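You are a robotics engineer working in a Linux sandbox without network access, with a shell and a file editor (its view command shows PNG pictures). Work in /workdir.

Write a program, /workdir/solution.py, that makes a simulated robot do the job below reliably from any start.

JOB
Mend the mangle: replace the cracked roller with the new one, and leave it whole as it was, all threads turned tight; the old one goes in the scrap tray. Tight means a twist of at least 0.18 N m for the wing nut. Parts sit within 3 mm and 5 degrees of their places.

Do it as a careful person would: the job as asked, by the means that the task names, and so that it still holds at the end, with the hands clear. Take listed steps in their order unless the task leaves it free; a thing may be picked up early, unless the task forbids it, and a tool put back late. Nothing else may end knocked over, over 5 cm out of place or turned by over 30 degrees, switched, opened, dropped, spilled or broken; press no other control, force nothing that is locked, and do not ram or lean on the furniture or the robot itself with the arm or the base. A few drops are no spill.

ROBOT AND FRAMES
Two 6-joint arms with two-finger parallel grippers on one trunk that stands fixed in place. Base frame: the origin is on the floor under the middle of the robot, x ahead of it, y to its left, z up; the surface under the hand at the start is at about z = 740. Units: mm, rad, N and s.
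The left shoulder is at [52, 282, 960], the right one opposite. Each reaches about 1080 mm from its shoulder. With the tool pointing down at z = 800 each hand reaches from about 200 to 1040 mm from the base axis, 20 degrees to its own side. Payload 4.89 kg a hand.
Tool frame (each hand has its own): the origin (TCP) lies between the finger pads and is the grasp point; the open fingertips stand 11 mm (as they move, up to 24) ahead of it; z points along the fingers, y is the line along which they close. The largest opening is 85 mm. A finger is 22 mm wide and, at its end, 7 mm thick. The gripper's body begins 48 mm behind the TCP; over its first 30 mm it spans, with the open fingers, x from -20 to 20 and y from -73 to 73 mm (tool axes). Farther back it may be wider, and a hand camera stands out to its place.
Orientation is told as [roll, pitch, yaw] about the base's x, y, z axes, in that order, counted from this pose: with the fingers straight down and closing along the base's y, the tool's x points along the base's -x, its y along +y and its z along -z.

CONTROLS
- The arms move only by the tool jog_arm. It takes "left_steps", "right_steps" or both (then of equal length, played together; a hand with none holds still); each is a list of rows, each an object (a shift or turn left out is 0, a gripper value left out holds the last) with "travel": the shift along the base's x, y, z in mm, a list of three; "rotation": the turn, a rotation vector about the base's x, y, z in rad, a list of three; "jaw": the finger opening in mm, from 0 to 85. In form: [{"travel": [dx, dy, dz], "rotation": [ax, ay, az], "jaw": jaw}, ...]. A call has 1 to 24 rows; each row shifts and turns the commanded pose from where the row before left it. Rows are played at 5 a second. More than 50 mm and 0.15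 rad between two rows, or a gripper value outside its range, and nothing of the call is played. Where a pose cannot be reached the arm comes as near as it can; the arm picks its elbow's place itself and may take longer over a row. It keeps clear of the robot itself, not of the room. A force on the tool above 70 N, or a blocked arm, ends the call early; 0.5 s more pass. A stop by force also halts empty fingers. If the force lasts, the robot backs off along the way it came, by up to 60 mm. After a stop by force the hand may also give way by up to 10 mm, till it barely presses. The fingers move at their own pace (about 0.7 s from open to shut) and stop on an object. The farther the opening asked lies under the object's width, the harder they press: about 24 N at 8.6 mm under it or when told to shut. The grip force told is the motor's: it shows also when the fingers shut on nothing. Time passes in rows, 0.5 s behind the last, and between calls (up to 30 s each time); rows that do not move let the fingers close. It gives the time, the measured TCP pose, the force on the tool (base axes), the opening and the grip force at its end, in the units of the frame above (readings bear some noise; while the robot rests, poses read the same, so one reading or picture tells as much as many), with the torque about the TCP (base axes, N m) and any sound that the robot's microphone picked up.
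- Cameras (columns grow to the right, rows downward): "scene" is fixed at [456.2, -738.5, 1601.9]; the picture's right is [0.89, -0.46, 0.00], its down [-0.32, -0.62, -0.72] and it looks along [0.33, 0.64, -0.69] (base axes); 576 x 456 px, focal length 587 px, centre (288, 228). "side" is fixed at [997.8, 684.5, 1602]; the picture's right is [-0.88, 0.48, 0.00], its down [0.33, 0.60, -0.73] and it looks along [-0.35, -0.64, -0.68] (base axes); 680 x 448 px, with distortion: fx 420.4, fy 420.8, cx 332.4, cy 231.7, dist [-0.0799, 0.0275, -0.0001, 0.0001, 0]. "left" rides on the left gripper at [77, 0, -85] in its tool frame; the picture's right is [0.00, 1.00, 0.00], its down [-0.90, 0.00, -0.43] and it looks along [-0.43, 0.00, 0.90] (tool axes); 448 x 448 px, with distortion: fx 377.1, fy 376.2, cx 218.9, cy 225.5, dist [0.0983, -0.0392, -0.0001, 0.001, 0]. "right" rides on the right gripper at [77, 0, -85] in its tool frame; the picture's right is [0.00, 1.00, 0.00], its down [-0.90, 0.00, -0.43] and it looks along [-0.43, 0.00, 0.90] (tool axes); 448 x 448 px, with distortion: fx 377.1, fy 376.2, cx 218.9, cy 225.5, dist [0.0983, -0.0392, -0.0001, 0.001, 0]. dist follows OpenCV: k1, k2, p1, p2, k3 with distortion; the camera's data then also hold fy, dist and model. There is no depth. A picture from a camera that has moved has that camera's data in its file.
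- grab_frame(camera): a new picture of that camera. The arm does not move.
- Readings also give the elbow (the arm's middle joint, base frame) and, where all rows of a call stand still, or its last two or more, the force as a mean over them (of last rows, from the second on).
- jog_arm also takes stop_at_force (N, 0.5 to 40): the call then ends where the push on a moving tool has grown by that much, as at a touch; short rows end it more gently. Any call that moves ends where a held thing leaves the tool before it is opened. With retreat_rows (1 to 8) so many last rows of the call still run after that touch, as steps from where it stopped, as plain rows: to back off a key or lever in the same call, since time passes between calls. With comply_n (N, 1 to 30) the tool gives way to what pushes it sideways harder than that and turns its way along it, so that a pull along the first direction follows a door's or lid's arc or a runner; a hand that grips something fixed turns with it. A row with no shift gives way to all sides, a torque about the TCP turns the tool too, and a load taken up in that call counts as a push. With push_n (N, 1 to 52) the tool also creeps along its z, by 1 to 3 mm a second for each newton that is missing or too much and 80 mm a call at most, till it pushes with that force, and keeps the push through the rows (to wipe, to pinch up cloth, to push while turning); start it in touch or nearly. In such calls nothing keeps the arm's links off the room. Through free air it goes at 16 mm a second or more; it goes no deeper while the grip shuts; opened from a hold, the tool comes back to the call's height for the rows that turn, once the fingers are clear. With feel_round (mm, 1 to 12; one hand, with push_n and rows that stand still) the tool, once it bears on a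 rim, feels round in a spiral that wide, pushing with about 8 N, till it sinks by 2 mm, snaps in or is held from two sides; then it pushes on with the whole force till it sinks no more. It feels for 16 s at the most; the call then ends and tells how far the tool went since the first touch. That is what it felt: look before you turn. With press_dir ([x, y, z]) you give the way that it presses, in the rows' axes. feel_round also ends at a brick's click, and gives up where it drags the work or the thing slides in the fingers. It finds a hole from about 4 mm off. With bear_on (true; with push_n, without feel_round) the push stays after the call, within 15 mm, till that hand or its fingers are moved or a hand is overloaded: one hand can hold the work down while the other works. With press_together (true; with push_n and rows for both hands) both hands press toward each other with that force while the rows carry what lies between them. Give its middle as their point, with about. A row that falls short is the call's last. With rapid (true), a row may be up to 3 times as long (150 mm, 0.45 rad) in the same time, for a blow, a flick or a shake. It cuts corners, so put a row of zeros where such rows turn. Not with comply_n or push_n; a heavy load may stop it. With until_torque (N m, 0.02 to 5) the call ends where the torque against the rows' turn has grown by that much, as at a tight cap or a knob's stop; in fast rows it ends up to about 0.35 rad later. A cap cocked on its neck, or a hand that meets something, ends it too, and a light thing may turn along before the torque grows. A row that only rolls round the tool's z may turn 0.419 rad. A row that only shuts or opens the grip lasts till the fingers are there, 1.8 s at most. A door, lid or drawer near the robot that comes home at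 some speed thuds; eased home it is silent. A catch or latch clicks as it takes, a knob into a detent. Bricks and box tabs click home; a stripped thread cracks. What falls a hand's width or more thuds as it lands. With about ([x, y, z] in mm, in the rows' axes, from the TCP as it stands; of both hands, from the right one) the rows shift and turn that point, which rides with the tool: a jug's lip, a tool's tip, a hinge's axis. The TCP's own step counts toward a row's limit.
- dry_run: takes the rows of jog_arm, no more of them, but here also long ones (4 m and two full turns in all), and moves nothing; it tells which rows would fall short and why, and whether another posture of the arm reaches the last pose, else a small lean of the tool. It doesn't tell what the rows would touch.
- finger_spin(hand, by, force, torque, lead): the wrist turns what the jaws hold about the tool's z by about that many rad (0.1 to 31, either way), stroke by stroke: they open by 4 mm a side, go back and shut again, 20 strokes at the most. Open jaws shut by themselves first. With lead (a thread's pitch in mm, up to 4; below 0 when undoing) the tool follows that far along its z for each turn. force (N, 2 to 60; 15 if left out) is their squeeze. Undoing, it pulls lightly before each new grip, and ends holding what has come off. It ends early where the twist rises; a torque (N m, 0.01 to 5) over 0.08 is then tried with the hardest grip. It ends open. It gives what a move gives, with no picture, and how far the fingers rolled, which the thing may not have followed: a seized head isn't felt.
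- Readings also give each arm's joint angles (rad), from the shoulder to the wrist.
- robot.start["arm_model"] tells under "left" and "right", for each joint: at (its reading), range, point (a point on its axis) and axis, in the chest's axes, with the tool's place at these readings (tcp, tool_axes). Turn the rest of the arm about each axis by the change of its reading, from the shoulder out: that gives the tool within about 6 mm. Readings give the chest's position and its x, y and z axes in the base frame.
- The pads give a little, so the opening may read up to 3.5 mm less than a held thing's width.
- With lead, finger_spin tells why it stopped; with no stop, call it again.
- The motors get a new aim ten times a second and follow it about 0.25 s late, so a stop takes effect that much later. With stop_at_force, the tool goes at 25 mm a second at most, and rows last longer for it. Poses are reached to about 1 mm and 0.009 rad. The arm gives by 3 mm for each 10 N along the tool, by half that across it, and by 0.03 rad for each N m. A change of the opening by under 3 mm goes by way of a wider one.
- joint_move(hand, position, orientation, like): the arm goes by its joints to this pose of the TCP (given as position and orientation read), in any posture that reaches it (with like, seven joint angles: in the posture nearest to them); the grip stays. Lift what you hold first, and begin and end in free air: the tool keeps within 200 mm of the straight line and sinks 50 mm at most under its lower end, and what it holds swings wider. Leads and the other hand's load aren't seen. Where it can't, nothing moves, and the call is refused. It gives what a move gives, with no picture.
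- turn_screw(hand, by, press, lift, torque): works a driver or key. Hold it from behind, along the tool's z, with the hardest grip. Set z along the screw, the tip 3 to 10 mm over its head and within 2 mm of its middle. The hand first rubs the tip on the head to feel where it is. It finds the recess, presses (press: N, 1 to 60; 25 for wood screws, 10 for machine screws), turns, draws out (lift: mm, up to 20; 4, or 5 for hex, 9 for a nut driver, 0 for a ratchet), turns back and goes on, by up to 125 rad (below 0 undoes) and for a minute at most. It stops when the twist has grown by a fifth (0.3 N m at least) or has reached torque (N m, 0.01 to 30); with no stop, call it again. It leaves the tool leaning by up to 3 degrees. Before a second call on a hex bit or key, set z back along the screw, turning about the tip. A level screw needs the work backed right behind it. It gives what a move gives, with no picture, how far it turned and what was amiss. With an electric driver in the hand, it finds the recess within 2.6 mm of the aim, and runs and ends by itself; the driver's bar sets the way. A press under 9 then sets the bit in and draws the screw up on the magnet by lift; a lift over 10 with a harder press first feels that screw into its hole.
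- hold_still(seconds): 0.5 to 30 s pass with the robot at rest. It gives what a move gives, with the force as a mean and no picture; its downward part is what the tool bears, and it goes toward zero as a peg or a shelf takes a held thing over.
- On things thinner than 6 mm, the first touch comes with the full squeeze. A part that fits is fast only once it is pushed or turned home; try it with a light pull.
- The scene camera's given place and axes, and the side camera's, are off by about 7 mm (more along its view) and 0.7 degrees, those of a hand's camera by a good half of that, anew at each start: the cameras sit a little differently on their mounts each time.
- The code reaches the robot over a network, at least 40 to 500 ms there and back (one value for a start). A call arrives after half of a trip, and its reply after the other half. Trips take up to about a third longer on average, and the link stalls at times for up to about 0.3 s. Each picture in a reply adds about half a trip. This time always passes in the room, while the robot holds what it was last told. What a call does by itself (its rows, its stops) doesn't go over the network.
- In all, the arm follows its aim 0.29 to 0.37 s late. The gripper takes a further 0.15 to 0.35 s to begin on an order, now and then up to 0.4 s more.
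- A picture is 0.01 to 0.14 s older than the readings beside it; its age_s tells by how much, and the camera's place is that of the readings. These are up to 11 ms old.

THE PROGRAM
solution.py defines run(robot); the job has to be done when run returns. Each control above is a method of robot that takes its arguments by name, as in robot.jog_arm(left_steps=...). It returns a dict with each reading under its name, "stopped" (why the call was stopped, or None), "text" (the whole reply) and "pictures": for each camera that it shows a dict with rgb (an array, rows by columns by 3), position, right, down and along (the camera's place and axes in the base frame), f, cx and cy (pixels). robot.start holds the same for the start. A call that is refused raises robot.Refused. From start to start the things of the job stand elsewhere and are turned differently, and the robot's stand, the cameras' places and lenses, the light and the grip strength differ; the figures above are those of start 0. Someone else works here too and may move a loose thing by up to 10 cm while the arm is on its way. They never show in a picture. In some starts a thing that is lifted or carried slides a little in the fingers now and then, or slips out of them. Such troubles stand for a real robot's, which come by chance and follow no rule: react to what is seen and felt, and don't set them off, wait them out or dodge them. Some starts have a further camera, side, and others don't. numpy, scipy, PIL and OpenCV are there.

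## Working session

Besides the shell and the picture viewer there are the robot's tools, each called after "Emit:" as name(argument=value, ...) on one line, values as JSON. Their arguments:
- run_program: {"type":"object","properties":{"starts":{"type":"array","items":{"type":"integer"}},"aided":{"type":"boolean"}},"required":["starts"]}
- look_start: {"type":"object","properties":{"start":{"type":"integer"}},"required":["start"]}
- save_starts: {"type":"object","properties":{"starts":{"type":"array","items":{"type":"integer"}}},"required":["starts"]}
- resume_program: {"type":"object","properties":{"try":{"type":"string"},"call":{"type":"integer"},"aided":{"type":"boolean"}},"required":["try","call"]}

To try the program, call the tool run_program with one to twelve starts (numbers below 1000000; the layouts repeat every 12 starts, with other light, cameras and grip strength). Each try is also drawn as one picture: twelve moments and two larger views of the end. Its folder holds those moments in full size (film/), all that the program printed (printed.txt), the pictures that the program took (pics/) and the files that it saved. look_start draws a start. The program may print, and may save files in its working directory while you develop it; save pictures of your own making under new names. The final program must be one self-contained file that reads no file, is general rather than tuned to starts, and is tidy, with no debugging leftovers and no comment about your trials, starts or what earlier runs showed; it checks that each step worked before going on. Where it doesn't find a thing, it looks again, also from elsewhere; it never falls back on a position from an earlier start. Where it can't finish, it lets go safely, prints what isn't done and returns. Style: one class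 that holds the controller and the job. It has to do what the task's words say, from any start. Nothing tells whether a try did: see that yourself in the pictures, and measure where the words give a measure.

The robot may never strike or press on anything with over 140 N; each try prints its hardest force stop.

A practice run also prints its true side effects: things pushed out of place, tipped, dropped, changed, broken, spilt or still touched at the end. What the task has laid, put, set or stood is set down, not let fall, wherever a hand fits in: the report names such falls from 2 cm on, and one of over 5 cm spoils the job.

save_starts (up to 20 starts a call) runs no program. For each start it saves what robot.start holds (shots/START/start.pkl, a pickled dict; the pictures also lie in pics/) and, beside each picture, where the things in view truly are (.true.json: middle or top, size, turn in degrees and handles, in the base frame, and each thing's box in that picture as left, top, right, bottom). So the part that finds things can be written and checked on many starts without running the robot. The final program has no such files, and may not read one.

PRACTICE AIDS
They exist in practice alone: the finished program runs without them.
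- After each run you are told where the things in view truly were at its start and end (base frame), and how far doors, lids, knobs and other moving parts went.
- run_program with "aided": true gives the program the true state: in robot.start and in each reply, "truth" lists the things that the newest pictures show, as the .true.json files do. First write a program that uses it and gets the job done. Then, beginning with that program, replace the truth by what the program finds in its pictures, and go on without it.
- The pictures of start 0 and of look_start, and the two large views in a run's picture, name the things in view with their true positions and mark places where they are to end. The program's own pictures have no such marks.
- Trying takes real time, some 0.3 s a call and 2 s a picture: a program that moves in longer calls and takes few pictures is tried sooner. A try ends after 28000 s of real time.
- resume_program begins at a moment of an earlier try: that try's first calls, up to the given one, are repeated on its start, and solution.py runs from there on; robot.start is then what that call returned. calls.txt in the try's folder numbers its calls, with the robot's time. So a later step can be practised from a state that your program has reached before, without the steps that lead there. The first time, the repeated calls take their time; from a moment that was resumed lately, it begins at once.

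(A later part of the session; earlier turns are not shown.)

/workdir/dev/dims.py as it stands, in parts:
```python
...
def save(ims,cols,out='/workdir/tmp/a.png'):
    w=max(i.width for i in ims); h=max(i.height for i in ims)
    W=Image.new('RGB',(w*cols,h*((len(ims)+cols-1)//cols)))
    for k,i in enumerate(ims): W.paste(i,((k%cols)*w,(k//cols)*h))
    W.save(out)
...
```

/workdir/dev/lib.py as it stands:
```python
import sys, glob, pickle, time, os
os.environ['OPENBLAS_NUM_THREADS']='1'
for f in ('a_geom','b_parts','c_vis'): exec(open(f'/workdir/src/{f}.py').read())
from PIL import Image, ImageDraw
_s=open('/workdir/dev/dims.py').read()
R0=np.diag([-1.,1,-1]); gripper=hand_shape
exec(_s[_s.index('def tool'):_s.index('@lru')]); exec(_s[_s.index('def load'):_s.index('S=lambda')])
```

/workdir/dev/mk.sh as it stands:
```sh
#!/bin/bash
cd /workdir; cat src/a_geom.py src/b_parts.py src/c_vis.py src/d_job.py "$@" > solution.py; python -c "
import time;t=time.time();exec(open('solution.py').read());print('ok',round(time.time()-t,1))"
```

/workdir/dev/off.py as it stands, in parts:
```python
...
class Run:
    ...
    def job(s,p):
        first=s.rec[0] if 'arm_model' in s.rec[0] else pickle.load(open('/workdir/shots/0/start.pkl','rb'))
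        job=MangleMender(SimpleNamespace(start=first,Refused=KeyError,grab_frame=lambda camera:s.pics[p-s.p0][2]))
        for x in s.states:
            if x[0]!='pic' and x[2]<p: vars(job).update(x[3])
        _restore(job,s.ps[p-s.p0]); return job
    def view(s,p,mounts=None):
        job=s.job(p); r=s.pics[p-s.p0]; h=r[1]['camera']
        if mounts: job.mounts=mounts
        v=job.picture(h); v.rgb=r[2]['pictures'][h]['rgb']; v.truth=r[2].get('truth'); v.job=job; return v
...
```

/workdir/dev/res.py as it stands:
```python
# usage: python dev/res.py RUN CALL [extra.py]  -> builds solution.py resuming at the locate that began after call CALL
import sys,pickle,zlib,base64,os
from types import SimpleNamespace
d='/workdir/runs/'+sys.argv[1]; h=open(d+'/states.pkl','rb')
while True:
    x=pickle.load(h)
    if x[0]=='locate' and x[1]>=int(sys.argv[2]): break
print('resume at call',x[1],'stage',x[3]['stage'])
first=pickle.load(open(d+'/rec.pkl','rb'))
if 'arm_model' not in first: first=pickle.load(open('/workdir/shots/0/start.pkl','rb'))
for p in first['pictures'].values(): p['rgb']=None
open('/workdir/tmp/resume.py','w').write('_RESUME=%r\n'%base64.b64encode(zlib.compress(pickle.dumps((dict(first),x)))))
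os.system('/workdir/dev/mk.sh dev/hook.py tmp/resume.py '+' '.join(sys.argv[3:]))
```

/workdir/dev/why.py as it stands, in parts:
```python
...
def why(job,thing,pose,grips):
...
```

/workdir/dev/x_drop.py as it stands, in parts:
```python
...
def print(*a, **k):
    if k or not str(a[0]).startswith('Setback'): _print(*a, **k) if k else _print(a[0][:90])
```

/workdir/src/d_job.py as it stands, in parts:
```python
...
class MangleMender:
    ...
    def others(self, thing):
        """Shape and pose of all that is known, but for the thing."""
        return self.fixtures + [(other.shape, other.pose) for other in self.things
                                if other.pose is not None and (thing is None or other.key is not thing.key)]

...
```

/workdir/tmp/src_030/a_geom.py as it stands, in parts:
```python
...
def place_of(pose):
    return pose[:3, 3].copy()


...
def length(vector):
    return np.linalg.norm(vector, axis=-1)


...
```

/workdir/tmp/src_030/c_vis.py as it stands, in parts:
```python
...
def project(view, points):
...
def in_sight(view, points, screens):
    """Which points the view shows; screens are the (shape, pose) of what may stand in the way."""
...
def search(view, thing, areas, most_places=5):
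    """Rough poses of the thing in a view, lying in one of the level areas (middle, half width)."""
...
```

```bash
cd /workdir && python dev/res.py 030_start129 883; sed -n '884,890p' runs/030_start129/calls.txt | cut -c1-120
```

```text
ok 0.6
resume at call 886 stage 11
884 1599.3 s jog_arm
885 1601.0 s jog_arm
886 1604.2 s jog_arm
887 1604.4 s dry_run
888 1607.0 s jog_arm
889 1607.1 s grab_frame
890 1611.9 s dry_run
```

Emit:
resume_program(try="030_start129", call=886)

```text
start 129: the program ran to its end; ended at 2997 s after 756 calls; force stops 0; side effects: mg spring was dropped, not set down; mg block1 was dropped, not set down; mg bridge was dropped, not set down; mg block0 was dropped, not set down; picture: runs/031_start129/film.png
truly, at the start (base frame, mm): new roller middle [776.0, 452.0, 764.0], turned -166.0 degrees; bearing block middle [744.0, 262.0, 870.0], turned -90.0 degrees; bearing block middle [744.0, 38.0, 870.0], turned -90.0 degrees; leaf spring middle [744.0, 150.0, 902.0], turned -90.0 degrees; top bar middle [744.0, 150.0, 923.0], turned -90.0 degrees; wing nut middle [726.0, 262.0, 942.0], turned -90.0 degrees; wing nut middle [762.0, 38.0, 942.0], turned -90.0 degrees; cracked roller middle [744.0, 150.0, 843.0], turned -90.0 degrees; scrap top [874.0, -160.0, 744.0], turned -90.0 degrees
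truly, at the end (base frame, mm): new roller middle [744.0, 151.0, 843.0], turned -90.0 degrees; bearing block middle [745.0, 261.0, 870.0], turned -90.0 degrees; bearing block middle [745.0, 38.0, 870.0], turned -90.0 degrees; top bar middle [744.0, 150.0, 923.0], turned -90.0 degrees; wing nut middle [726.0, 262.0, 942.0], turned 53.0 degrees; wing nut middle [857.0, -279.0, 751.0], turned 85.0 degrees; cracked roller middle [869.0, -160.0, 765.0], turned -90.0 degrees; scrap top [874.0, -160.0, 744.0], turned -90.0 degrees
truly, parts that move: mangle crank turns from 0 (shut) to 360 (open) degrees: 0 at the start, 0 to 12.9 on the way, 12.9 at the end
Setback: the top bar slipped.
Setback: the top bar slipped.
Setback: the wing nut is no longer where it was.
Stopped: the wing nut was not found. Not done: screw on the wing nut; check the scrap tray.
```

```bash
cd /workdir && grep -v "rank" runs/031_start129/log.txt | cut -c1-230 | head -90
```

```text
== 0s c886 p161 cpu1 see_to top bar put_in
    1614s c892 p163 cpu7 locate top bar [638.9, 148.9, 748.1] yaw91.8 tilt0.0  sup 0.23
    1614s c892 p163 cpu7 plan top bar None
    1614s c892 p163 cpu8 plan top bar None
    1614s c892 p163 cpu10 plan top bar None
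    1614s c892 p163 cpu11 plan top bar None
    1614s c892 p163 cpu13 plan top bar None
    1614s c892 p163 cpu15 plan top bar None
    1614s c892 p163 cpu16 plan top bar None
    1614s c892 p163 cpu18 plan top bar None
    1614s c892 p163 cpu20 plan top bar None
    1614s c892 p163 cpu21 plan top bar None
    1614s c892 p163 cpu23 plan top bar None
    1614s c892 p163 cpu24 plan top bar None
    1614s c892 p163 cpu26 plan top bar None
    1614s c892 p163 cpu28 plan top bar None
    1614s c892 p163 cpu29 plan top bar None
    1614s c892 p163 cpu30 plan top bar None
    1614s c892 p163 cpu32 plan top bar None
    1614s c892 p163 cpu34 plan top bar None
    1614s c892 p163 cpu35 plan top bar None
    1614s c892 p163 cpu37 plan top bar None
    1614s c892 p163 cpu39 plan top bar None
    1614s c892 p163 cpu40 plan top bar None
    1614s c892 p163 cpu42 plan top bar None
    1614s c892 p163 cpu44 plan top bar None
    1614s c892 p163 cpu45 plan top bar None
    1614s c892 p163 cpu47 plan top bar None
    1614s c894 p163 cpu49 plan top bar ('left', 54, '[633.6, 318.8, 769.1] yaw1.8 tilt180.0', '->', '[480.0, 220.0, 769.1] yaw0.0 tilt180.0')
    1667s c901 p163 cpu49 shove top bar [638.9, 148.9, 748.1] yaw91.8 tilt0.0 
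    1667s c901 p163 cpu49 make_room top bar [638.9, 148.9, 748.1] yaw91.8 tilt0.0 
    1680s c908 p165 cpu54 locate top bar [634.9, 260.8, 748.1] yaw91.6 tilt0.0  sup 0.20
    1680s c908 p165 cpu54 plan top bar None
    1680s c910 p165 cpu55 plan top bar ('left', 54, '[633.9, 295.8, 769.1] yaw1.6 tilt180.0', '->', '[480.0, 185.0, 769.1] yaw0.0 tilt180.0')
    1684s c912 p166 cpu55 confirm top bar [634.8, 261.1, 748.1] yaw91.7 tilt0.0  sup 0.91
    1691s c917 p167 cpu55 confirm top bar [634.6, 261.2, 748.1] yaw91.7 tilt0.0  sup 0.83
    1695s c919 p167 cpu55 close_in top bar [634.6, 261.2, 748.1] yaw91.7 tilt0.0 
    1696s c920 p167 cpu55 lift top bar [634.2, 261.9, 755.4] yaw91.4 tilt0.5 
      stop 921 left stopped in row 8 (left hand): the held thing left the tool; the commanded pose is now the  [] [575.9, 254.9, 847.6] op 0.2 F [2.4, 1.4, -1.7]
  SETBACK 1700s c922 p167 cpu55 set_down top bar the top bar slipped
    1716s c931 p169 cpu61 locate top bar [634.3, 262.0, 748.1] yaw91.5 tilt0.0  sup 0.15
    1716s c931 p169 cpu61 plan top bar None
    1716s c933 p169 cpu61 plan top bar ('left', 54, '[633.3, 297.0, 769.1] yaw1.5 tilt180.0', '->', '[480.0, 185.0, 769.1] yaw0.0 tilt180.0')
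    1721s c935 p170 cpu62 confirm top bar [634.0, 262.0, 748.1] yaw91.7 tilt0.0  sup 0.91
    1728s c940 p171 cpu62 confirm top bar [634.0, 262.1, 748.1] yaw91.7 tilt0.0  sup 0.93
    1732s c942 p171 cpu62 close_in top bar [634.0, 262.1, 748.1] yaw91.7 tilt0.0 
    1733s c943 p171 cpu62 lift top bar [634.1, 261.8, 755.8] yaw91.5 tilt0.2 
      stop 944 left stopped in row 8 (left hand): the held thing left the tool; the commanded pose is now the  [] [575.0, 255.7, 848.3] op 0.1 F [0.2, 0.5, -0.9]
  SETBACK 1737s c945 p171 cpu62 set_down top bar the top bar slipped
    1754s c954 p173 cpu68 locate top bar [636.7, 267.1, 748.1] yaw85.0 tilt0.0  sup 0.37
    1754s c954 p173 cpu68 plan top bar None
    1754s c956 p173 cpu69 plan top bar ('left', 54, '[639.7, 302.0, 769.1] yaw-5.0 tilt180.0', '->', '[480.0, 185.0, 769.1] yaw0.0 tilt180.0')
    1759s c958 p174 cpu69 confirm top bar [636.8, 267.1, 748.1] yaw85.0 tilt0.0  sup 0.91
    1766s c963 p175 cpu69 confirm top bar [636.9, 267.1, 748.1] yaw85.0 tilt0.0  sup 0.90
    1770s c965 p175 cpu69 close_in top bar [636.9, 267.1, 748.1] yaw85.0 tilt0.0 
    1771s c966 p175 cpu69 lift top bar [637.3, 266.6, 755.5] yaw84.8 tilt0.3 
      stop 968 left stopped in row 15 (left hand): the force on the tool changed by as much as was asked; the  [] [480.2, 184.5, 768.8] op 53.8 F [-0.2, -0.3, 0.2]
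    1782s c970 p175 cpu69 set_down top bar [480.2, 149.6, 747.7] yaw89.9 tilt0.2 
    1787s c974 p176 cpu70 locate top bar [480.3, 149.6, 748.1] yaw89.9 tilt0.0  sup 0.92
    1787s c976 p176 cpu70 plan top bar ('left', 54, '[480.3, 149.6, 763.1] yaw-0.1 tilt180.0', '->', '[744.0, 149.9, 938.2] yaw0.0 tilt180.0')
    1790s c978 p177 cpu70 confirm top bar [480.1, 149.3, 748.1] yaw90.0 tilt0.0  sup 0.84
    1795s c981 p178 cpu70 confirm top bar [480.1, 149.4, 748.1] yaw90.0 tilt0.0  sup 0.91
    1799s c983 p178 cpu70 close_in top bar [480.1, 149.4, 748.1] yaw90.0 tilt0.0 
    1800s c984 p178 cpu70 lift top bar [480.3, 149.3, 755.9] yaw89.8 tilt0.1 
    1809s c989 p180 cpu71 measure_load top bar [743.8, 150.4, 961.8] yaw90.0 tilt0.1  sup 0.86
      stop 993 left stopped in row 13 (left hand): the force on the tool changed by as much as was asked; the  [] [744.0, 149.3, 938.7] op 54.1 F [-0.8, -0.6, 1.5]
    1816s c993 p180 cpu71 lower_into_seat top bar [743.9, 149.4, 923.4] yaw90.4 tilt0.1 
    1825s c999 p181 cpu71 locate top bar [744.6, 149.6, 923.1] yaw90.2 tilt2.3  sup 0.66
== 1825s c999 p181 cpu71 see_to wing nut screw_on
    1830s c1002 p182 cpu71 locate wing nut [627.9, 627.2, 751.1] yaw100.4 tilt0.0  sup 0.65
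    1830s c1004 p182 cpu72 plan wing nut ('left', 4, '[627.9, 627.2, 778.4] yaw-169.6 tilt180.0', '->', '[726.0, 261.9, 975.5] yaw-180.0 tilt180.0')
    1833s c1006 p183 cpu72 confirm wing nut [628.0, 627.3, 751.1] yaw100.1 tilt0.0  sup 0.73
    1840s c1011 p184 cpu72 confirm wing nut [627.9, 627.2, 751.1] yaw100.2 tilt0.0  sup 0.72
    1844s c1013 p184 cpu72 close_in wing nut [627.9, 627.2, 751.1] yaw100.2 tilt0.0 
    1845s c1014 p184 cpu72 lift wing nut [627.9, 627.7, 759.3] yaw100.6 tilt0.4 
    1856s c1020 p186 cpu74 measure_load wing nut [725.5, 262.6, 962.7] yaw87.9 tilt0.3  sup 0.69
      stop 1024 left stopped in row 5 (left hand): the force on the tool changed by as much as was asked; the c [] [726.1, 261.6, 977.7] op 3.7 F [-0.7, 0.9, 0.5]
    1863s c1024 p186 cpu74 lower_into_seat wing nut [726.2, 262.4, 948.3] yaw88.0 tilt0.2 
      stop 1026 left stopped in row 4 (left hand): the force on the tool changed by as much as was asked; the c [] [725.9, 262.5, 977.1] op 3.7 F [2.2, 4.2, 0.8]
    1870s c1026 p186 cpu74 catch_thread wing nut [725.8, 261.8, 947.7] yaw-91.7 tilt0.1 
      stop 1079 left stopped in row 4 (left hand): the torque grew by the amount asked; the commanded pose is n [] [725.6, 261.6, 970.2] op 4.1 F [0.4, -0.9, 0.8]
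      tighten True [-0.08, 0.04, 0.44] 4.6 35.4
    2007s c1087 p186 cpu74 screw_down wing nut [725.6, 261.6, 942.9] yaw51.9 tilt0.1 
    2011s c1090 p187 cpu75 locate wing nut [726.0, 261.9, 942.9] yaw52.1 tilt0.0  sup 0.69
== 2011s c1090 p187 cpu75 see_to wing nut screw_on
    2477s c1361 p265 cpu217 locate wing nut [1091.2, -473.9, 751.1] yaw-178.6 tilt0.0  sup 0.41
    2477s c1361 p265 cpu217 plan wing nut None
    2477s c1361 p265 cpu217 plan wing nut None
    2477s c1363 p265 cpu219 plan wing nut ('right', 17, '[1079.1, -473.9, 767.0] yaw90.0 tilt142.5', '->', '[627.8, -199.7, 767.0] yaw88.6 tilt142.5')
  SETBACK 2495s c1368 p266 cpu219 confirm wing nut the wing nut is no longer where it was
```

View /workdir/runs/031_start129/film.png

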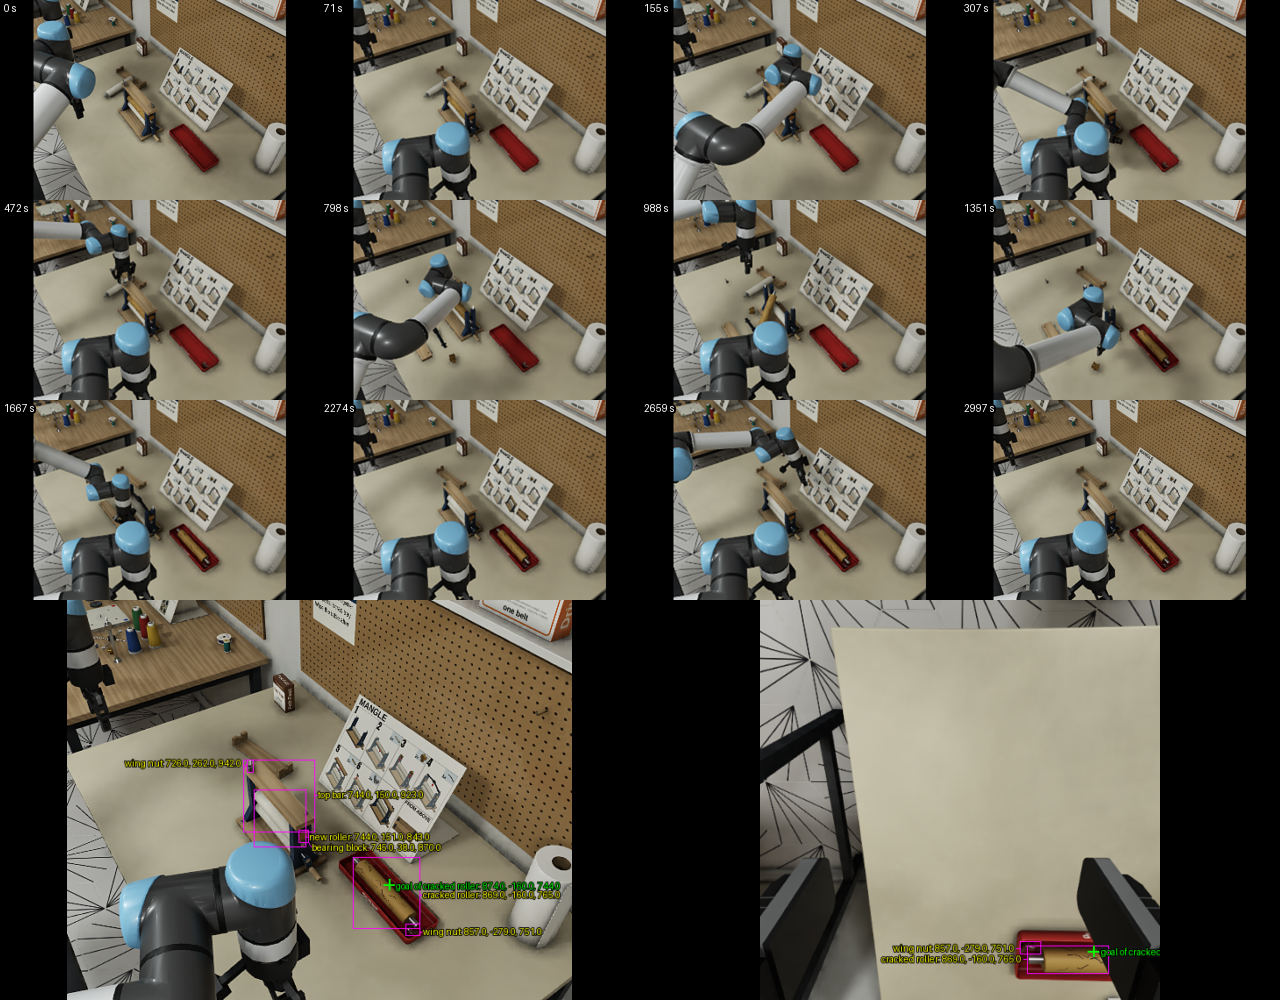

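```bash
cd /workdir && grep -v "rank" runs/030_start129/log.txt | sed -n 1,40p | cut -c1-200; grep -v "rank" runs/031_start129/log.txt | sed -n '91,120p' | cut -c1-200; grep "rank p\(18[89]\|19[0-5]\) " runs/031_start129/log.txt | cut -c1-200
```

```text
    29s c24 p6 cpu2 find_mangle  [735.1, 143.4, 735.1] yaw89.6 tilt0.4 [0.81, 0.2, 0.18, 0.16, 0.12, 0.12, 0.16]
    64s c50 p14 cpu5 calibrate  [744.0, 149.8, 739.7] yaw90.0 tilt0.0 [0.75, 0.81, 0.83, 0.8, 0.76, 0.84, 0.86, 0.88]
    93s c64 p18 cpu8 fine_tune  [744.0, 149.9, 739.9] yaw90.0 tilt0.0 [0.83, 0.8, 0.76, 0.84, 0.86, 0.88, 0.49, 0.1]
    113s c68 p19 cpu22 locate scrap tray [873.7, -160.7, 739.9] yaw90.1 tilt0.0 err [-0.3, -0.7, -12.1] true yaw-90.0 tilt0 sup 0.81
    136s c75 p21 cpu37 locate new roller [775.4, 451.4, 765.0] yaw13.7 tilt2.4 err [-0.6, -0.6, 1.0] true yaw-166.0 tilt2 sup 0.10
    136s c75 p21 cpu37 survey  [744.0, 149.9, 739.9] yaw90.0 tilt0.0 [0.18, 0.31, 0.1, 0.15, 0.11, 0.17, 0.1, 0.1]
== 136s c75 p21 cpu37 see_to wing nut take_off
    141s c79 p22 cpu37 locate wing nut [762.0, 37.9, 942.3] yaw91.1 tilt0.0 err [-0.0, -0.1, 0.3] true yaw-90.0 tilt0 sup 0.64
    145s c82 p22 cpu37 plan wing nut ('right', 4, '[762.0, 37.9, 969.6] yaw-178.9 tilt180.0', '->', '[640.0, -200.0, 778.4] yaw-180.0 tilt180.0')
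    149s c84 p23 cpu37 confirm wing nut [762.0, 37.9, 942.2] yaw90.0 tilt0.0 err [-0.0, -0.1, 0.2] true yaw-90.0 tilt0 sup 0.87
    155s c88 p24 cpu37 confirm wing nut [762.0, 37.9, 942.2] yaw90.1 tilt0.0 err [-0.0, -0.1, 0.2] true yaw-90.0 tilt0 sup 0.87
    158s c90 p24 cpu37 close_in wing nut [762.0, 37.9, 942.2] yaw90.1 tilt0.0 
      stop 131 right stopped in row 4 (right hand): the force on the tool changed by as much as was asked; the  [] [762.0, 37.8, 975.0] op 4.0 F [-0.2, -0.4, 0.6]
      stop 135 right stopped in row 3 (right hand): the force on the tool changed by as much as was asked; the  [] [762.0, 37.8, 974.8] op 4.0 F [-0.9, -1.5, -0.3]
      stop 137 right stopped in row 4 (right hand): the force on the tool changed by as much as was asked; the  [] [761.9, 37.9, 975.3] op 4.0 F [0.2, 0.1, 0.0]
      stop 141 right stopped in row 4 (right hand): the force on the tool changed by as much as was asked; the  [] [762.1, 38.2, 975.3] op 3.8 F [-0.7, -0.4, 1.0]
    276s c143 p24 cpu37 unscrew wing nut [761.7, 37.4, 955.3] yaw113.7 tilt0.2 
    277s c144 p24 cpu37 lift wing nut [761.9, 37.3, 963.2] yaw113.7 tilt0.2 
      stop 145 right stopped in row 9 (right hand): the held thing left the tool; the commanded pose is now the ['heard: thud'] [696.4, -92.7, 990.2] op 0.2 F [0.5, 1.4, -0.5]
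  SETBACK 282s c146 p24 cpu37 set_down wing nut the wing nut slipped
    365s c191 p36 cpu58 locate wing nut [744.0, 7.6, 751.1] yaw149.1 tilt0.0 err [-113.0, 286.6, 0.1] true yaw85.0 tilt97 sup 0.28
== 365s c191 p36 cpu58 see_to wing nut take_off
    369s c194 p37 cpu58 locate wing nut [726.0, 261.9, 942.2] yaw90.7 tilt0.0 err [-0.0, -0.1, 0.2] true yaw-90.0 tilt0 sup 0.67
    369s c196 p37 cpu58 plan wing nut ('left', 4, '[726.0, 261.9, 969.5] yaw-179.3 tilt180.0', '->', '[620.0, 560.0, 778.4] yaw-180.0 tilt180.0')
    374s c198 p38 cpu59 confirm wing nut [726.0, 261.9, 942.2] yaw90.5 tilt0.0 err [-0.0, -0.1, 0.2] true yaw-90.0 tilt0 sup 0.77
    381s c203 p39 cpu59 confirm wing nut [726.0, 261.9, 942.2] yaw90.0 tilt0.0 err [-0.0, -0.1, 0.2] true yaw-90.0 tilt0 sup 0.71
    384s c205 p39 cpu59 close_in wing nut [726.0, 261.9, 942.2] yaw90.0 tilt0.0 
      stop 250 left stopped in row 4 (left hand): the force on the tool changed by as much as was asked; the c [] [726.0, 261.9, 974.9] op 3.9 F [-1.4, 0.1, -0.1]
      stop 254 left stopped in row 3 (left hand): the force on the tool changed by as much as was asked; the c [] [725.9, 261.7, 975.0] op 4.1 F [0.4, 0.6, 0.4]
      stop 256 left stopped in row 4 (left hand): the force on the tool changed by as much as was asked; the c [] [725.9, 262.2, 975.5] op 4.1 F [0.3, 0.0, -0.3]
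      stop 260 left stopped in row 4 (left hand): the force on the tool changed by as much as was asked; the c [] [726.1, 261.5, 975.2] op 4.1 F [2.2, -1.8, 0.4]
    511s c262 p39 cpu59 unscrew wing nut [725.3, 261.0, 956.4] yaw87.3 tilt0.3 
    512s c263 p39 cpu59 lift wing nut [725.9, 262.1, 965.1] yaw87.3 tilt0.3 
      stop 265 left stopped in row 14 (left hand): the force on the tool changed by as much as was asked; the  [] [619.7, 560.3, 777.7] op 4.1 F [-0.4, -0.1, 1.0]
    524s c267 p39 cpu59 set_down wing nut [619.8, 560.4, 750.4] yaw90.3 tilt0.3 
    568s c294 p47 cpu72 locate wing nut [628.0, 627.6, 751.1] yaw100.7 tilt0.0 err [-0.0, -0.4, 0.1] true yaw100.0 tilt0 sup 0.26
== 568s c294 p47 cpu72 see_to top bar take_off
    576s c298 p48 cpu72 locate top bar [744.0, 149.9, 923.3] yaw89.9 tilt2.2 err [-0.0, -0.1, 0.3] true yaw-90.0 tilt0 sup 0.76
    576s c300 p48 cpu73 plan top bar ('left', 54, '[743.4, 150.0, 938.2] yaw-0.1 tilt177.8', '->', '[480.0, 150.0, 763.1] yaw0.0 tilt180.0')
    580s c302 p49 cpu73 confirm top bar [744.1, 149.9, 923.1] yaw90.0 tilt2.4 err [0.1, -0.1, 0.1] true yaw-90.0 tilt0 sup 0.86
END 2996.7 1642 343 357.46264099999996
      rank p188 1 []
      rank p188 1 [(0.47, [767, 9, 752], 9), (0.44, [766, 10, 751], 9), (0.43, [782, 4, 751], 173)]
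      rank p189 2 [(0.53, [744, 19, 774], 178), (0.49, [748, 17, 771], 17), (0.44, [757, 4, 761], 27)]
      rank p190 3 [(0.32, [743, 19, 774], 169), (0.31, [757, 6, 761], 25)]
      rank p191 1 [(0.64, [768, 9, 751], 10), (0.42, [758, 14, 751], 178), (0.41, [771, 5, 751], 177)]
      rank p192 2 [(0.58, [754, 16, 775], 14), (0.5, [757, 9, 754], 32), (0.49, [736, 16, 785], 21)]
      rank p193 3 [(0.4, [761, 12, 752], 46), (0.36, [756, 9, 764], 33), (0.36, [754, 13, 757], 156)]
      rank p194 1 []
      rank p195 1 [(0.33, [824, -42, 750], 8)]
```

```bash
cd /workdir && cat > dev/slips.py <<'E'
import glob,re,sys
for f in sorted(glob.glob('/workdir/runs/0*/log.txt')):
    if f.split('/')[3][:3]<sys.argv[1]: continue
    L=[l for l in open(f) if 'rank' not in l]; st=''
    for i,l in enumerate(L):
        if l.startswith('=='): st=l.split('see_to')[1].strip()
        if 'left the tool' in l and not any('DROP' in x for x in L[max(0,i-1):i+3]):
            nx=next((x for x in L[i:] if ' locate ' in x),'')
            at=re.search(r'\] (\[[^\]]*\]) op',l).group(1)
            print(f.split('/')[3],st,at,'thud' if 'thud' in l else '','->',nx.split('locate')[-1].strip()[:110])
E
python dev/slips.py 021
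```

```text
021_start24 leaf spring put_in [742.0, -0.6, 990.4] thud -> leaf spring [565.9, -3.6, 752.9] yaw98.6 tilt0.0 err [-0.1, -0.6, -0.1] true yaw-81.0 tilt0 sup 0.16
021_start39 leaf spring take_off [631.0, -49.1, 795.3] thud -> leaf spring [623.6, -50.1, 752.7] yaw88.3 tilt0.0 err [-0.4, -0.1, -0.3] true yaw-92.0 tilt0 sup 0.11
021_start39 bearing block put_in [650.3, -289.5, 932.7]  -> bearing block [673.5, -275.9, 753.5] yaw122.1 tilt90.0 err [0.5, 1.1, -0.5] true yaw-58.0 tilt90 sup 0.37
021_start41 leaf spring put_in [677.1, 135.6, 994.9] thud -> leaf spring [553.8, 127.6, 753.5] yaw96.4 tilt180.0 err [-0.2, -0.4, 0.5] true yaw-84.0 tilt180 sup 0.27
022_start43 bearing block put_in [578.1, 26.8, 981.4] thud -> bearing block [503.3, -27.2, 758.6] yaw90.9 tilt0.0 err [-0.7, -0.2, -0.4] true yaw-89.0 tilt0 sup 0.36
022_start46 new roller put_in [862.0, 435.1, 934.2]  -> new roller [862.4, 413.2, 764.2] yaw-179.7 tilt1.8 err [-0.6, 0.2, 0.2] true yaw0.0 tilt70 sup 0.19
023_start48 wing nut take_off [598.5, 283.7, 1040.0] thud -> wing nut [658.3, 200.4, 750.8] yaw79.8 tilt0.0 err [0.3, -0.6, -0.2] true yaw79.0 tilt0 sup 0.24
023_start52 top bar take_off [581.8, -50.3, 978.8] thud -> top bar [622.1, -75.5, 748.5] yaw79.8 tilt180.0 err [0.1, -0.5, 0.5] true yaw-100.0 tilt180 sup 0.14
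023_start52 new roller put_in [935.4, 321.6, 912.5]  -> 
023_start57 leaf spring take_off [581.0, 148.8, 795.6] thud -> leaf spring [574.4, 146.5, 753.0] yaw89.6 tilt0.0 err [-0.6, 0.5, -0.0] true yaw-90.0 tilt0 sup 0.25
023_start57 bearing block take_off [560.2, -92.3, 807.7] thud -> bearing block [560.5, -90.6, 758.8] yaw90.4 tilt0.0 err [0.5, 0.4, -0.2] true yaw-90.0 tilt0 sup 0.34
025_start60 new roller put_in [836.7, 296.0, 930.0]  -> new roller [834.4, 308.5, 765.5] yaw96.8 tilt2.6 err [-0.6, 0.5, -0.5] true yaw-83.0 tilt69 sup 0.09
025_start62 cracked roller scrap [792.7, 50.6, 933.7]  -> cracked roller [794.4, 50.8, 840.7] yaw90.0 tilt0.3 err [-0.6, 0.8, -1.3] true yaw-90.0 tilt105 sup 0.18
025_start64 bearing block take_off [744.8, 61.6, 958.3]  -> bearing block [744.5, 62.5, 869.0] yaw90.2 tilt0.6 err [0.5, -0.5, -1.0] true yaw-90.0 tilt1 sup 0.00
025_start64 leaf spring put_in [611.7, -52.8, 991.8] thud -> leaf spring [520.1, -52.7, 752.8] yaw86.8 tilt0.0 err [0.1, -0.7, -0.2] true yaw-93.0 tilt0 sup 0.21
025_start64 wing nut screw_on [557.0, -444.8, 763.5]  -> wing nut [528.2, -426.4, 746.7] yaw-137.3 tilt97.0 err [-0.8, -0.4, -0.3] true yaw44.0 tilt97 sup 0.22
025_start65 top bar put_in [459.8, -244.0, 1140.0]  -> top bar [495.0, -148.3, 747.9] yaw-88.5 tilt0.0 err [-0.0, -0.3, -0.1] true yaw-88.0 tilt0 sup 0.45
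025_start65 wing nut screw_on [714.8, 39.0, 969.9] thud -> wing nut [694.1, -18.3, 750.9] yaw94.0 tilt0.0 err [-24.9, 3.7, 3.9] true yaw169.0 tilt97 sup 0.25
025_start67 leaf spring take_off [441.6, 149.6, 925.6] thud -> leaf spring [478.1, 151.5, 753.4] yaw88.6 tilt0.0 err [0.1, 0.5, 0.4] true yaw-91.0 tilt0 sup 0.29
025_start67 bearing block put_in [389.4, -120.5, 929.6]  -> bearing block [380.4, -88.8, 754.8] yaw-3.0 tilt90.0 err [0.4, -1.8, 0.8] true yaw-71.0 tilt70 sup 0.27
025_start69 cracked roller scrap [740.7, 150.7, 899.4]  -> cracked roller [743.3, 150.2, 842.1] yaw89.9 tilt0.3 err [0.3, -0.8, 0.1] true yaw-90.0 tilt45 sup 0.25
026_start72 wing nut take_off [654.5, -317.2, 991.3]  -> wing nut [701.3, -222.8, 750.3] yaw97.4 tilt0.0  sup 0.48
026_start73 bearing block put_in [547.8, 230.6, 1039.3]  -> bearing block [519.5, 252.1, 758.7] yaw90.4 tilt0.0  sup 0.26
026_start73 bearing block put_in [645.4, -258.9, 979.8] thud -> bearing block [597.4, -290.7, 758.7] yaw88.9 tilt0.0  sup 0.26
026_start73 top bar put_in [763.1, -49.3, 983.3] thud -> top bar [659.1, -48.8, 747.9] yaw90.0 tilt0.0  sup 0.19
026_start78 wing nut take_off [733.7, 188.3, 992.3] thud -> wing nut [863.5, 146.7, 746.4] yaw-134.1 tilt97.0  sup 0.24
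026_start78 bearing block take_off [739.8, 105.9, 1037.4] thud -> bearing block [962.6, 70.7, 753.3] yaw110.4 tilt90.0  sup 0.39
026_start78 bearing block put_in [787.7, 140.7, 1075.3] thud -> bearing block [897.8, 101.2, 753.2] yaw-157.2 tilt69.0  sup 0.47
026_start78 wing nut screw_on [787.7, 238.3, 1037.5] thud -> wing nut [892.8, 256.6, 750.3] yaw71.2 tilt180.0  sup 0.43
026_start81 bearing block put_in [528.6, 390.3, 915.1]  -> bearing block [525.3, 384.5, 758.7] yaw149.7 tilt0.0  sup 0.28
026_start82 leaf spring put_in [630.9, 147.9, 971.0]  -> leaf spring [630.1, 149.0, 753.0] yaw90.4 tilt0.0  sup 0.17
026_start82 wing nut screw_on [648.4, 518.8, 957.3]  -> wing nut [551.5, 516.7, 746.9] yaw89.5 tilt97.0  sup 0.16
027_start86 bearing block take_off [629.9, 270.7, 871.7] thud -> bearing block [621.1, 273.6, 758.2] yaw90.2 tilt0.0  sup 0.29
027_start90 bearing block take_off [612.2, -306.4, 1001.6] thud -> bearing block [646.8, -255.8, 753.7] yaw112.3 tilt90.0  sup 0.37
027_start90 wing nut screw_on [725.4, 207.9, 991.6] thud -> wing nut [707.1, 255.5, 750.9] yaw124.9 tilt0.0  sup 0.27
027_start90 wing nut screw_on [709.4, 255.7, 957.2]  -> wing nut [703.2, 293.2, 746.8] yaw72.7 tilt97.0  sup 0.37
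027_start90 wing nut screw_on [678.7, 291.5, 798.9]  -> wing nut [712.1, 286.4, 750.9] yaw41.7 tilt0.0  sup 0.22
027_start90 wing nut screw_on [711.2, -359.0, 990.5] thud -> wing nut [691.8, -397.7, 750.9] yaw89.5 tilt0.0  sup 0.15
027_start94 bearing block take_off [605.3, -88.1, 992.4] thud -> bearing block [676.7, -43.0, 758.9] yaw89.3 tilt0.0  sup 0.17
027_start94 leaf spring put_in [642.6, 149.7, 933.8]  -> leaf spring [623.8, 149.7, 753.1] yaw92.7 tilt0.0  sup 0.22
027_start94 top bar put_in [529.1, 150.4, 917.5]  -> top bar [526.8, 152.3, 748.1] yaw88.0 tilt0.0  sup 0.16
028_start105  [776.6, 540.3, 1034.7] thud -> new roller [787.8, 550.8, 761.1] yaw120.9 tilt0.0 err [-0.2, -0.2, 0.1] true yaw-59.0 tilt158 sup 0.13
028_start97  [924.2, 262.4, 919.4]  -> new roller [924.4, 261.0, 772.7] yaw89.5 tilt0.1 err [-0.6, -0.0, 0.7] true yaw-90.0 tilt15 sup 0.17
029_start111 bearing block put_in [776.3, -173.8, 983.3] thud -> bearing block [699.3, -225.6, 758.7] yaw89.2 tilt0.0  sup 0.19
029_start114 bearing block put_in [582.1, 230.0, 954.4]  -> bearing block [550.7, 220.0, 753.7] yaw94.7 tilt90.0  sup 0.28
029_start117 wing nut screw_on [722.8, -33.6, 992.2] thud -> wing nut [751.8, 17.9, 756.7] yaw64.3 tilt101.9  sup 0.26
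030_start120 wing nut take_off [628.4, 356.8, 1040.7] thud -> wing nut [666.2, 264.8, 750.4] yaw73.7 tilt0.0 err [0.2, -0.2, -0.6] true yaw74.0 tilt0 sup 0.20
030_start120 bearing block put_in [539.0, 227.7, 799.9]  -> bearing block [552.4, 245.7, 753.0] yaw147.0 tilt69.0 err [-0.6, 0.7, -1.0] true yaw147.0 tilt69 sup 0.26
030_start121 bearing block put_in [636.6, -294.0, 844.9]  -> bearing block [631.6, -292.3, 752.8] yaw86.4 tilt90.0 err [0.6, 0.7, -1.2] true yaw-93.0 tilt90 sup 0.22
030_start121 wing nut screw_on [709.7, 332.6, 1020.3] thud -> wing nut [710.1, 329.7, 750.0] yaw91.0 tilt0.0 err [0.1, -0.3, -1.0] true yaw-89.0 tilt0 sup 0.21
030_start121 wing nut screw_on [698.0, -385.8, 921.6]  -> wing nut [701.3, -382.9, 750.0] yaw100.5 tilt0.0 err [-0.7, 0.1, -1.0] true yaw101.0 tilt0 sup 0.20
030_start127 top bar put_in [320.3, 164.8, 901.3]  -> top bar [319.4, 164.3, 747.8] yaw-94.9 tilt0.0 err [-0.6, 0.3, -0.2] true yaw-95.0 tilt0 sup 0.37
030_start128 cracked roller scrap [692.8, 149.9, 904.1]  -> cracked roller [694.0, 150.2, 843.2] yaw89.8 tilt0.4 err [0.0, 0.2, 1.2] true yaw-90.0 tilt15 sup 0.17
030_start129 wing nut take_off [696.4, -92.7, 990.2] thud -> wing nut [744.0, 7.6, 751.1] yaw149.1 tilt0.0 err [-113.0, 286.6, 0.1] true yaw85.0 tilt97 sup 0.28
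030_start129 cracked roller scrap [740.4, 149.7, 904.6]  -> cracked roller [743.8, 148.1, 842.2] yaw89.8 tilt0.8 err [-0.2, -0.9, 0.2] true yaw-90.0 tilt45 sup 0.24
031_start129 top bar put_in [575.9, 254.9, 847.6]  -> top bar [634.3, 262.0, 748.1] yaw91.5 tilt0.0  sup 0.15
031_start129 top bar put_in [575.0, 255.7, 848.3]  -> top bar [636.7, 267.1, 748.1] yaw85.0 tilt0.0  sup 0.37
```

```bash
cd /workdir && sed -n 120,258p src/c_vis.py; cat > dev/t_tray.py <<'E'
exec(open('/workdir/dev/why.py').read())
r=Run('030_start129')
P=np.array([857,-279,751.])
ims=[]
for p in range(25,37):
    v=r.view(p); u=project(v,P); print(p,u.round(),round(length(P-place_of(v.pose))))
r=Run('031_start129')
for p in range(188,266):
    v=r.view(p); u=project(v,P)
    if (u>10).all() and (u<440).all() and in_sight(v,P[None]+[0,0,5],v.job.others(v.job.nuts[1]))[0]: print(p,u.round(),round(length(P-place_of(v.pose))))
E
OMP_NUM_THREADS=1 python dev/t_tray.py
```

```text
def edge_terms(view, shape, pose, screens, reach):
    """The shape's visible edge points in a view, with their offsets, robust weights and gradients."""
    points, tangents = outline(shape, pose, place_of(view.pose), True)
    seen = in_sight(view, points, screens)
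    if not seen.any():
        return np.zeros((0, 3)), np.zeros(0), np.zeros(0), np.zeros((0, 3))
    offsets, weights, gradients = edge_offsets(view, points[seen], tangents[seen], reach)
    return points[seen], offsets, weights / (1 + (offsets / (0.35 * reach)) ** 2), gradients


def fit(shape, pose, views, screens, slack, frame=None, widest=7):
    """Pull the shape onto the edges in the views, from up to widest pixels away.

    Slack tells how far it is likely to be off along and about the axes of the frame."""
    start = shift(place_of(pose)) if frame is None else frame
    frame, relative = start, inverse(start) @ pose
    stiffness = 1 / np.square(slack)
    for reach in REACHES[REACHES.index(widest):]:
        matrix, pull = np.diag(stiffness), -stiffness * twist_between(start, frame)
        for view in views:
            points, offsets, weights, gradients = edge_terms(view, shape, frame @ relative, screens, reach)
            rows = twist_rows(frame, points, gradients)
            matrix += (rows.T * weights) @ rows
            pull += (rows.T * weights) @ offsets
        frame = twisted(frame, np.linalg.solve(matrix, pull))
    return frame @ relative


def likeness(pixels, colour):
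    """How well each pixel goes with the colour, from 0 to 1."""
    bright = pixels[..., :1] + 0.03
    values = np.concatenate([np.log(bright), pixels[..., 1:] / bright], axis=-1)
    return np.exp(-np.square((values - np.clip(values, *colour)) / (0.3, 0.05, 0.08)).sum(axis=-1))


def support(shape, pose, views, screens, colour=None, partly=False):
    """How well the views bear out the shape at this pose, from 0 to 1; weak views and weak ends count most."""
    marks, shares = [], []
    for view in views:
        points, tangents = outline(shape, pose, place_of(view.pose), shape.radius < 50)
        seen = in_sight(view, points, screens)
        if seen.sum() < (8 if partly else max(8, 0.15 * len(seen))):
            continue
        offsets, weights, gradients = edge_offsets(view, points[seen], tangents[seen], 2)
        hits = weights * np.exp(-np.square(offsets / np.maximum(1.5, 0.9 * length(gradients))))
        along = transform(inverse(pose), points[seen])[:, 1] / shape.corners[:, 1].max()
        ends = [hits[side * along > 0.7].mean() for side in BOTH if (side * along > 0.7).sum() > 8]
        mark = (hits.mean() + min(ends + [hits.mean()])) / 2
        if colour:
            spots = face_spots(shape, pose, place_of(view.pose))
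            spots = spots[in_sight(view, spots, screens)]
            match = likeness(sample(view.image, project(view, spots)[None]), colour).mean() if len(spots) else 0.5
            mark *= min(1, 0.3 + match)
        marks.append(mark)
        shares.append(seen.mean())
    if not marks:
        return 0.0
    shown = 1 if partly else min(1, 0.4 + 1.5 * sum(shares))
    return shown * np.exp(np.average(np.log(np.add(marks, 0.01)), weights=shares))


def edge_maps(image):
    """How crisp an edge lies near each pixel, for eight directions across it."""
    crisp = (image - cv2.GaussianBlur(image, (0, 0), 3)) * TINT_GAIN
    du, dv = (cv2.Sobel(crisp, -1, *order, scale=0.25) for order in ((1, 0), (0, 1)))
    uu, vv, uv = (du * du).sum(axis=2), (dv * dv).sum(axis=2), (du * dv).sum(axis=2)
    strength = edge_weight(uu + vv, image[..., 0])
    direction = np.arctan2(2 * uv, uu - vv) / 2
    return [cv2.GaussianBlur(strength * np.cos(direction - k * PI / 8) ** 4, (0, 0), 0.8) for k in range(8)]


def sweep(view, thing, tile, size=0):
    """Slide the thing's outlines over a square tile of a level surface: (mark, pose) for each way to lie."""
    eye, cell = place_of(view.pose), thing.cell
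    span, rim = max(8, int(size / 2 / cell)) + 1, int(1.6 * thing.shape.radius / cell)
    middle = tile + thing.lies[0][2, 3] * Z
    axis = np.arange(-span - rim, span + rim + 1) * cell
    pixels = project(view, middle + axis[None, :, None] * X + axis[:, None, None] * Y)
    plan = sample(view.image, pixels)
    maps = edge_maps(plan) + [likeness(plan, thing.colour)]
    maps = np.where(sample(view.masked, pixels) == 0, maps, 0.15).astype(np.float32)

    def flatten(points):
        return (eye + (points - eye) * (middle[2] - eye[2]) / (points[:, 2:] - eye[2]) - middle)[:, :2] / cell

    def mean_over(layers, points, most):
        cells = np.clip(flatten(points).round().astype(int), -rim, rim) + rim
        chosen = list(zip(layers, cells))[::len(cells) // most + 1]
        return sum(maps[k, v:v + 2 * span + 1, u:u + 2 * span + 1] for k, (u, v) in chosen) / len(chosen)

    found = []
    for lie in thing.lies:
        pose = shift(tile) @ lie
        points, tangents = outline(thing.shape, pose, eye, not thing.is_long)
        along = flatten(points + tangents) - flatten(points)
        layers = np.round(np.arctan2(along[:, 0], -along[:, 1]) * 8 / PI).astype(int) % 8
        spots = face_spots(thing.shape, pose, eye)
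        marks = mean_over(layers, points, 120) * (0.4 + 0.6 * mean_over([8] * len(spots), spots, 30))
        v, u = np.unravel_index(marks.argmax(), marks.shape)
        found.append((marks[v, u], shift(((u - span) * cell, (v - span) * cell, 0)) @ pose))
    return found


def apart(thing, pose, other):
    """How far the thing's ends and top move from one pose to the other, either way round."""
    marks = np.array([thing.shape.radius * Y, -thing.shape.radius * Y, (0 if thing.pieces is ROLLER else 20) * Z])
    return min(length(transform(pose, marks) - transform(other @ side, marks)).max()
               for side in (np.eye(4), HALF_TURN))


def distinct(thing, found, count, spacing=None):
    """The best poses among (mark, pose) pairs, leaving out near copies."""
    poses = []
    for _, pose in sorted(found, key=lambda item: -item[0]):
        if all(apart(thing, pose, other) > (spacing or 6 * thing.cell) for other in poses):
            poses.append(pose)
            if len(poses) == count:
                break
    return poses


def search(view, thing, areas, most_places=5):
    """Rough poses of the thing in a view, lying in one of the level areas (middle, half width)."""
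    size = 50 * thing.cell + 40
    found = []
    for middle, half in areas:
        count = int(np.ceil(2 * half / size))
        for u, v in product((np.arange(count) - (count - 1) / 2) * size, repeat=2):
            tile = middle + u * X + v * Y
            if in_sight(view, tile + box((-1, 0, 1), (-1, 0, 1), (0,)) * size / 3, []).any():
                found += [(mark, np.append(pose[:2, 3], tile[2])) for mark, pose in sweep(view, thing, tile, size)]
    places = []
    for _, place in sorted(found, key=lambda item: -item[0]):
        if len(places) < most_places and all(length(place - other) > thing.shape.radius / 2 for other in places):
            places.append(place)
    return [pose for rank, place in enumerate(places)
            for pose in distinct(thing, sweep(view, thing, place), 6 - rank)]

25 [-18. 330.] 440
26 [ 47. -72.] 364
27 [-565.   96.] 331
28 [300. 434.] 471
29 [-75. 456.] 569
30 [-287.  126.] 687
31 [218. 377.] 416
32 [ 36. 173.] 262
33 [192. 300.] 498
34 [246. 239.] 319
35 [-88. 463.] 577
36 [ 75. 382.] 530Traceback (most recent call last):
  File "/workdir/dev/t_tray.py", line 9, in <module>
    v=r.view(p); u=project(v,P)
  File "<string>", line 21, in view
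  File "<string>", line 16, in job
  File "<string>", line 70, in __init__
KeyError: 'left'
```

```bash
cd /workdir && sed -i "s/first=s.rec\[0\] if 'arm_model' in s.rec\[0\] else/first=s.rec[0] if 'arm_model' in s.rec[0] and {'left','right'}<=set(s.rec[0].get('pictures',{})) else/" dev/off.py && cat > dev/t_tray.py <<'E'
exec(open('/workdir/dev/why.py').read())
P=np.array([857,-279,751.])
ims=[]
for name,a,b in(('030_start129',25,37),('031_start129',188,266)):
  r=Run(name)
  for p in range(a,b):
    v=r.view(p); u=project(v,P)
    if (u>10).all() and (u<440).all() and in_sight(v,P[None]+[0,0,5],v.job.others(v.job.nuts[1]))[0]:
        print(p,u.round(),round(length(P-place_of(v.pose))))
        x,y=u.round().astype(int); im=Image.fromarray(v.rgb).crop((x-50,y-50,x+50,y+50)).resize((300,300),Image.BICUBIC); ImageDraw.Draw(im).text((3,3),f'p{p}',fill=(255,255,0)); ims.append(im)
save(ims[:12],4)
E
OMP_NUM_THREADS=1 python dev/t_tray.py; grep "rank p\(2[5-9]\|3[0-6]\) " runs/030_start129/log.txt | cut -c1-200
```

```text
28 [300. 434.] 471
31 [218. 377.] 416
32 [ 36. 173.] 262
33 [192. 300.] 498
34 [246. 239.] 319
36 [ 75. 382.] 530
197 [100. 323.] 395
204 [143. 154.] 446
226 [329. 326.] 393
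239 [197. 400.] 779
242 [350. 181.] 336
246 [227.  19.] 361
259 [296. 371.] 725
      rank p25 1 [(0.41, [756, 5, 747], 100), (0.41, [756, 5, 747], 100), (0.36, [757, 5, 747], 93)]
      rank p26 1 [(0.46, [743, 6, 751], 175), (0.45, [743, 6, 751], 176), (0.43, [744, 0, 751], 177)]
      rank p27 2 []
      rank p28 1 []
      rank p29 1 [(0.52, [335, -104, 751], 167), (0.52, [335, -104, 751], 167), (0.43, [335, -85, 751], 13)]
      rank p30 2 [(0.39, [328, -114, 756], 154), (0.36, [328, -110, 748], 29), (0.34, [327, -104, 756], 26)]
      rank p31 1 [(0.54, [821, -161, 750], 173), (0.47, [829, -170, 751], 10), (0.45, [871, -304, 751], 1)]
      rank p32 2 [(0.47, [827, -171, 752], 17), (0.43, [830, -169, 751], 22), (0.42, [817, -163, 752], 31)]
      rank p33 3 [(0.44, [822, -161, 749], 28), (0.4, [826, -174, 750], 18), (0.39, [822, -173, 748], 3)]
      rank p34 2 []
      rank p35 1 [(0.44, [725, 13, 751], 171), (0.37, [731, 7, 751], 177), (0.37, [741, 2, 751], 6)]
      rank p36 2 [(0.69, [744, 8, 750], 7), (0.68, [743, 8, 752], 5), (0.4, [736, 12, 768], 5)]
```

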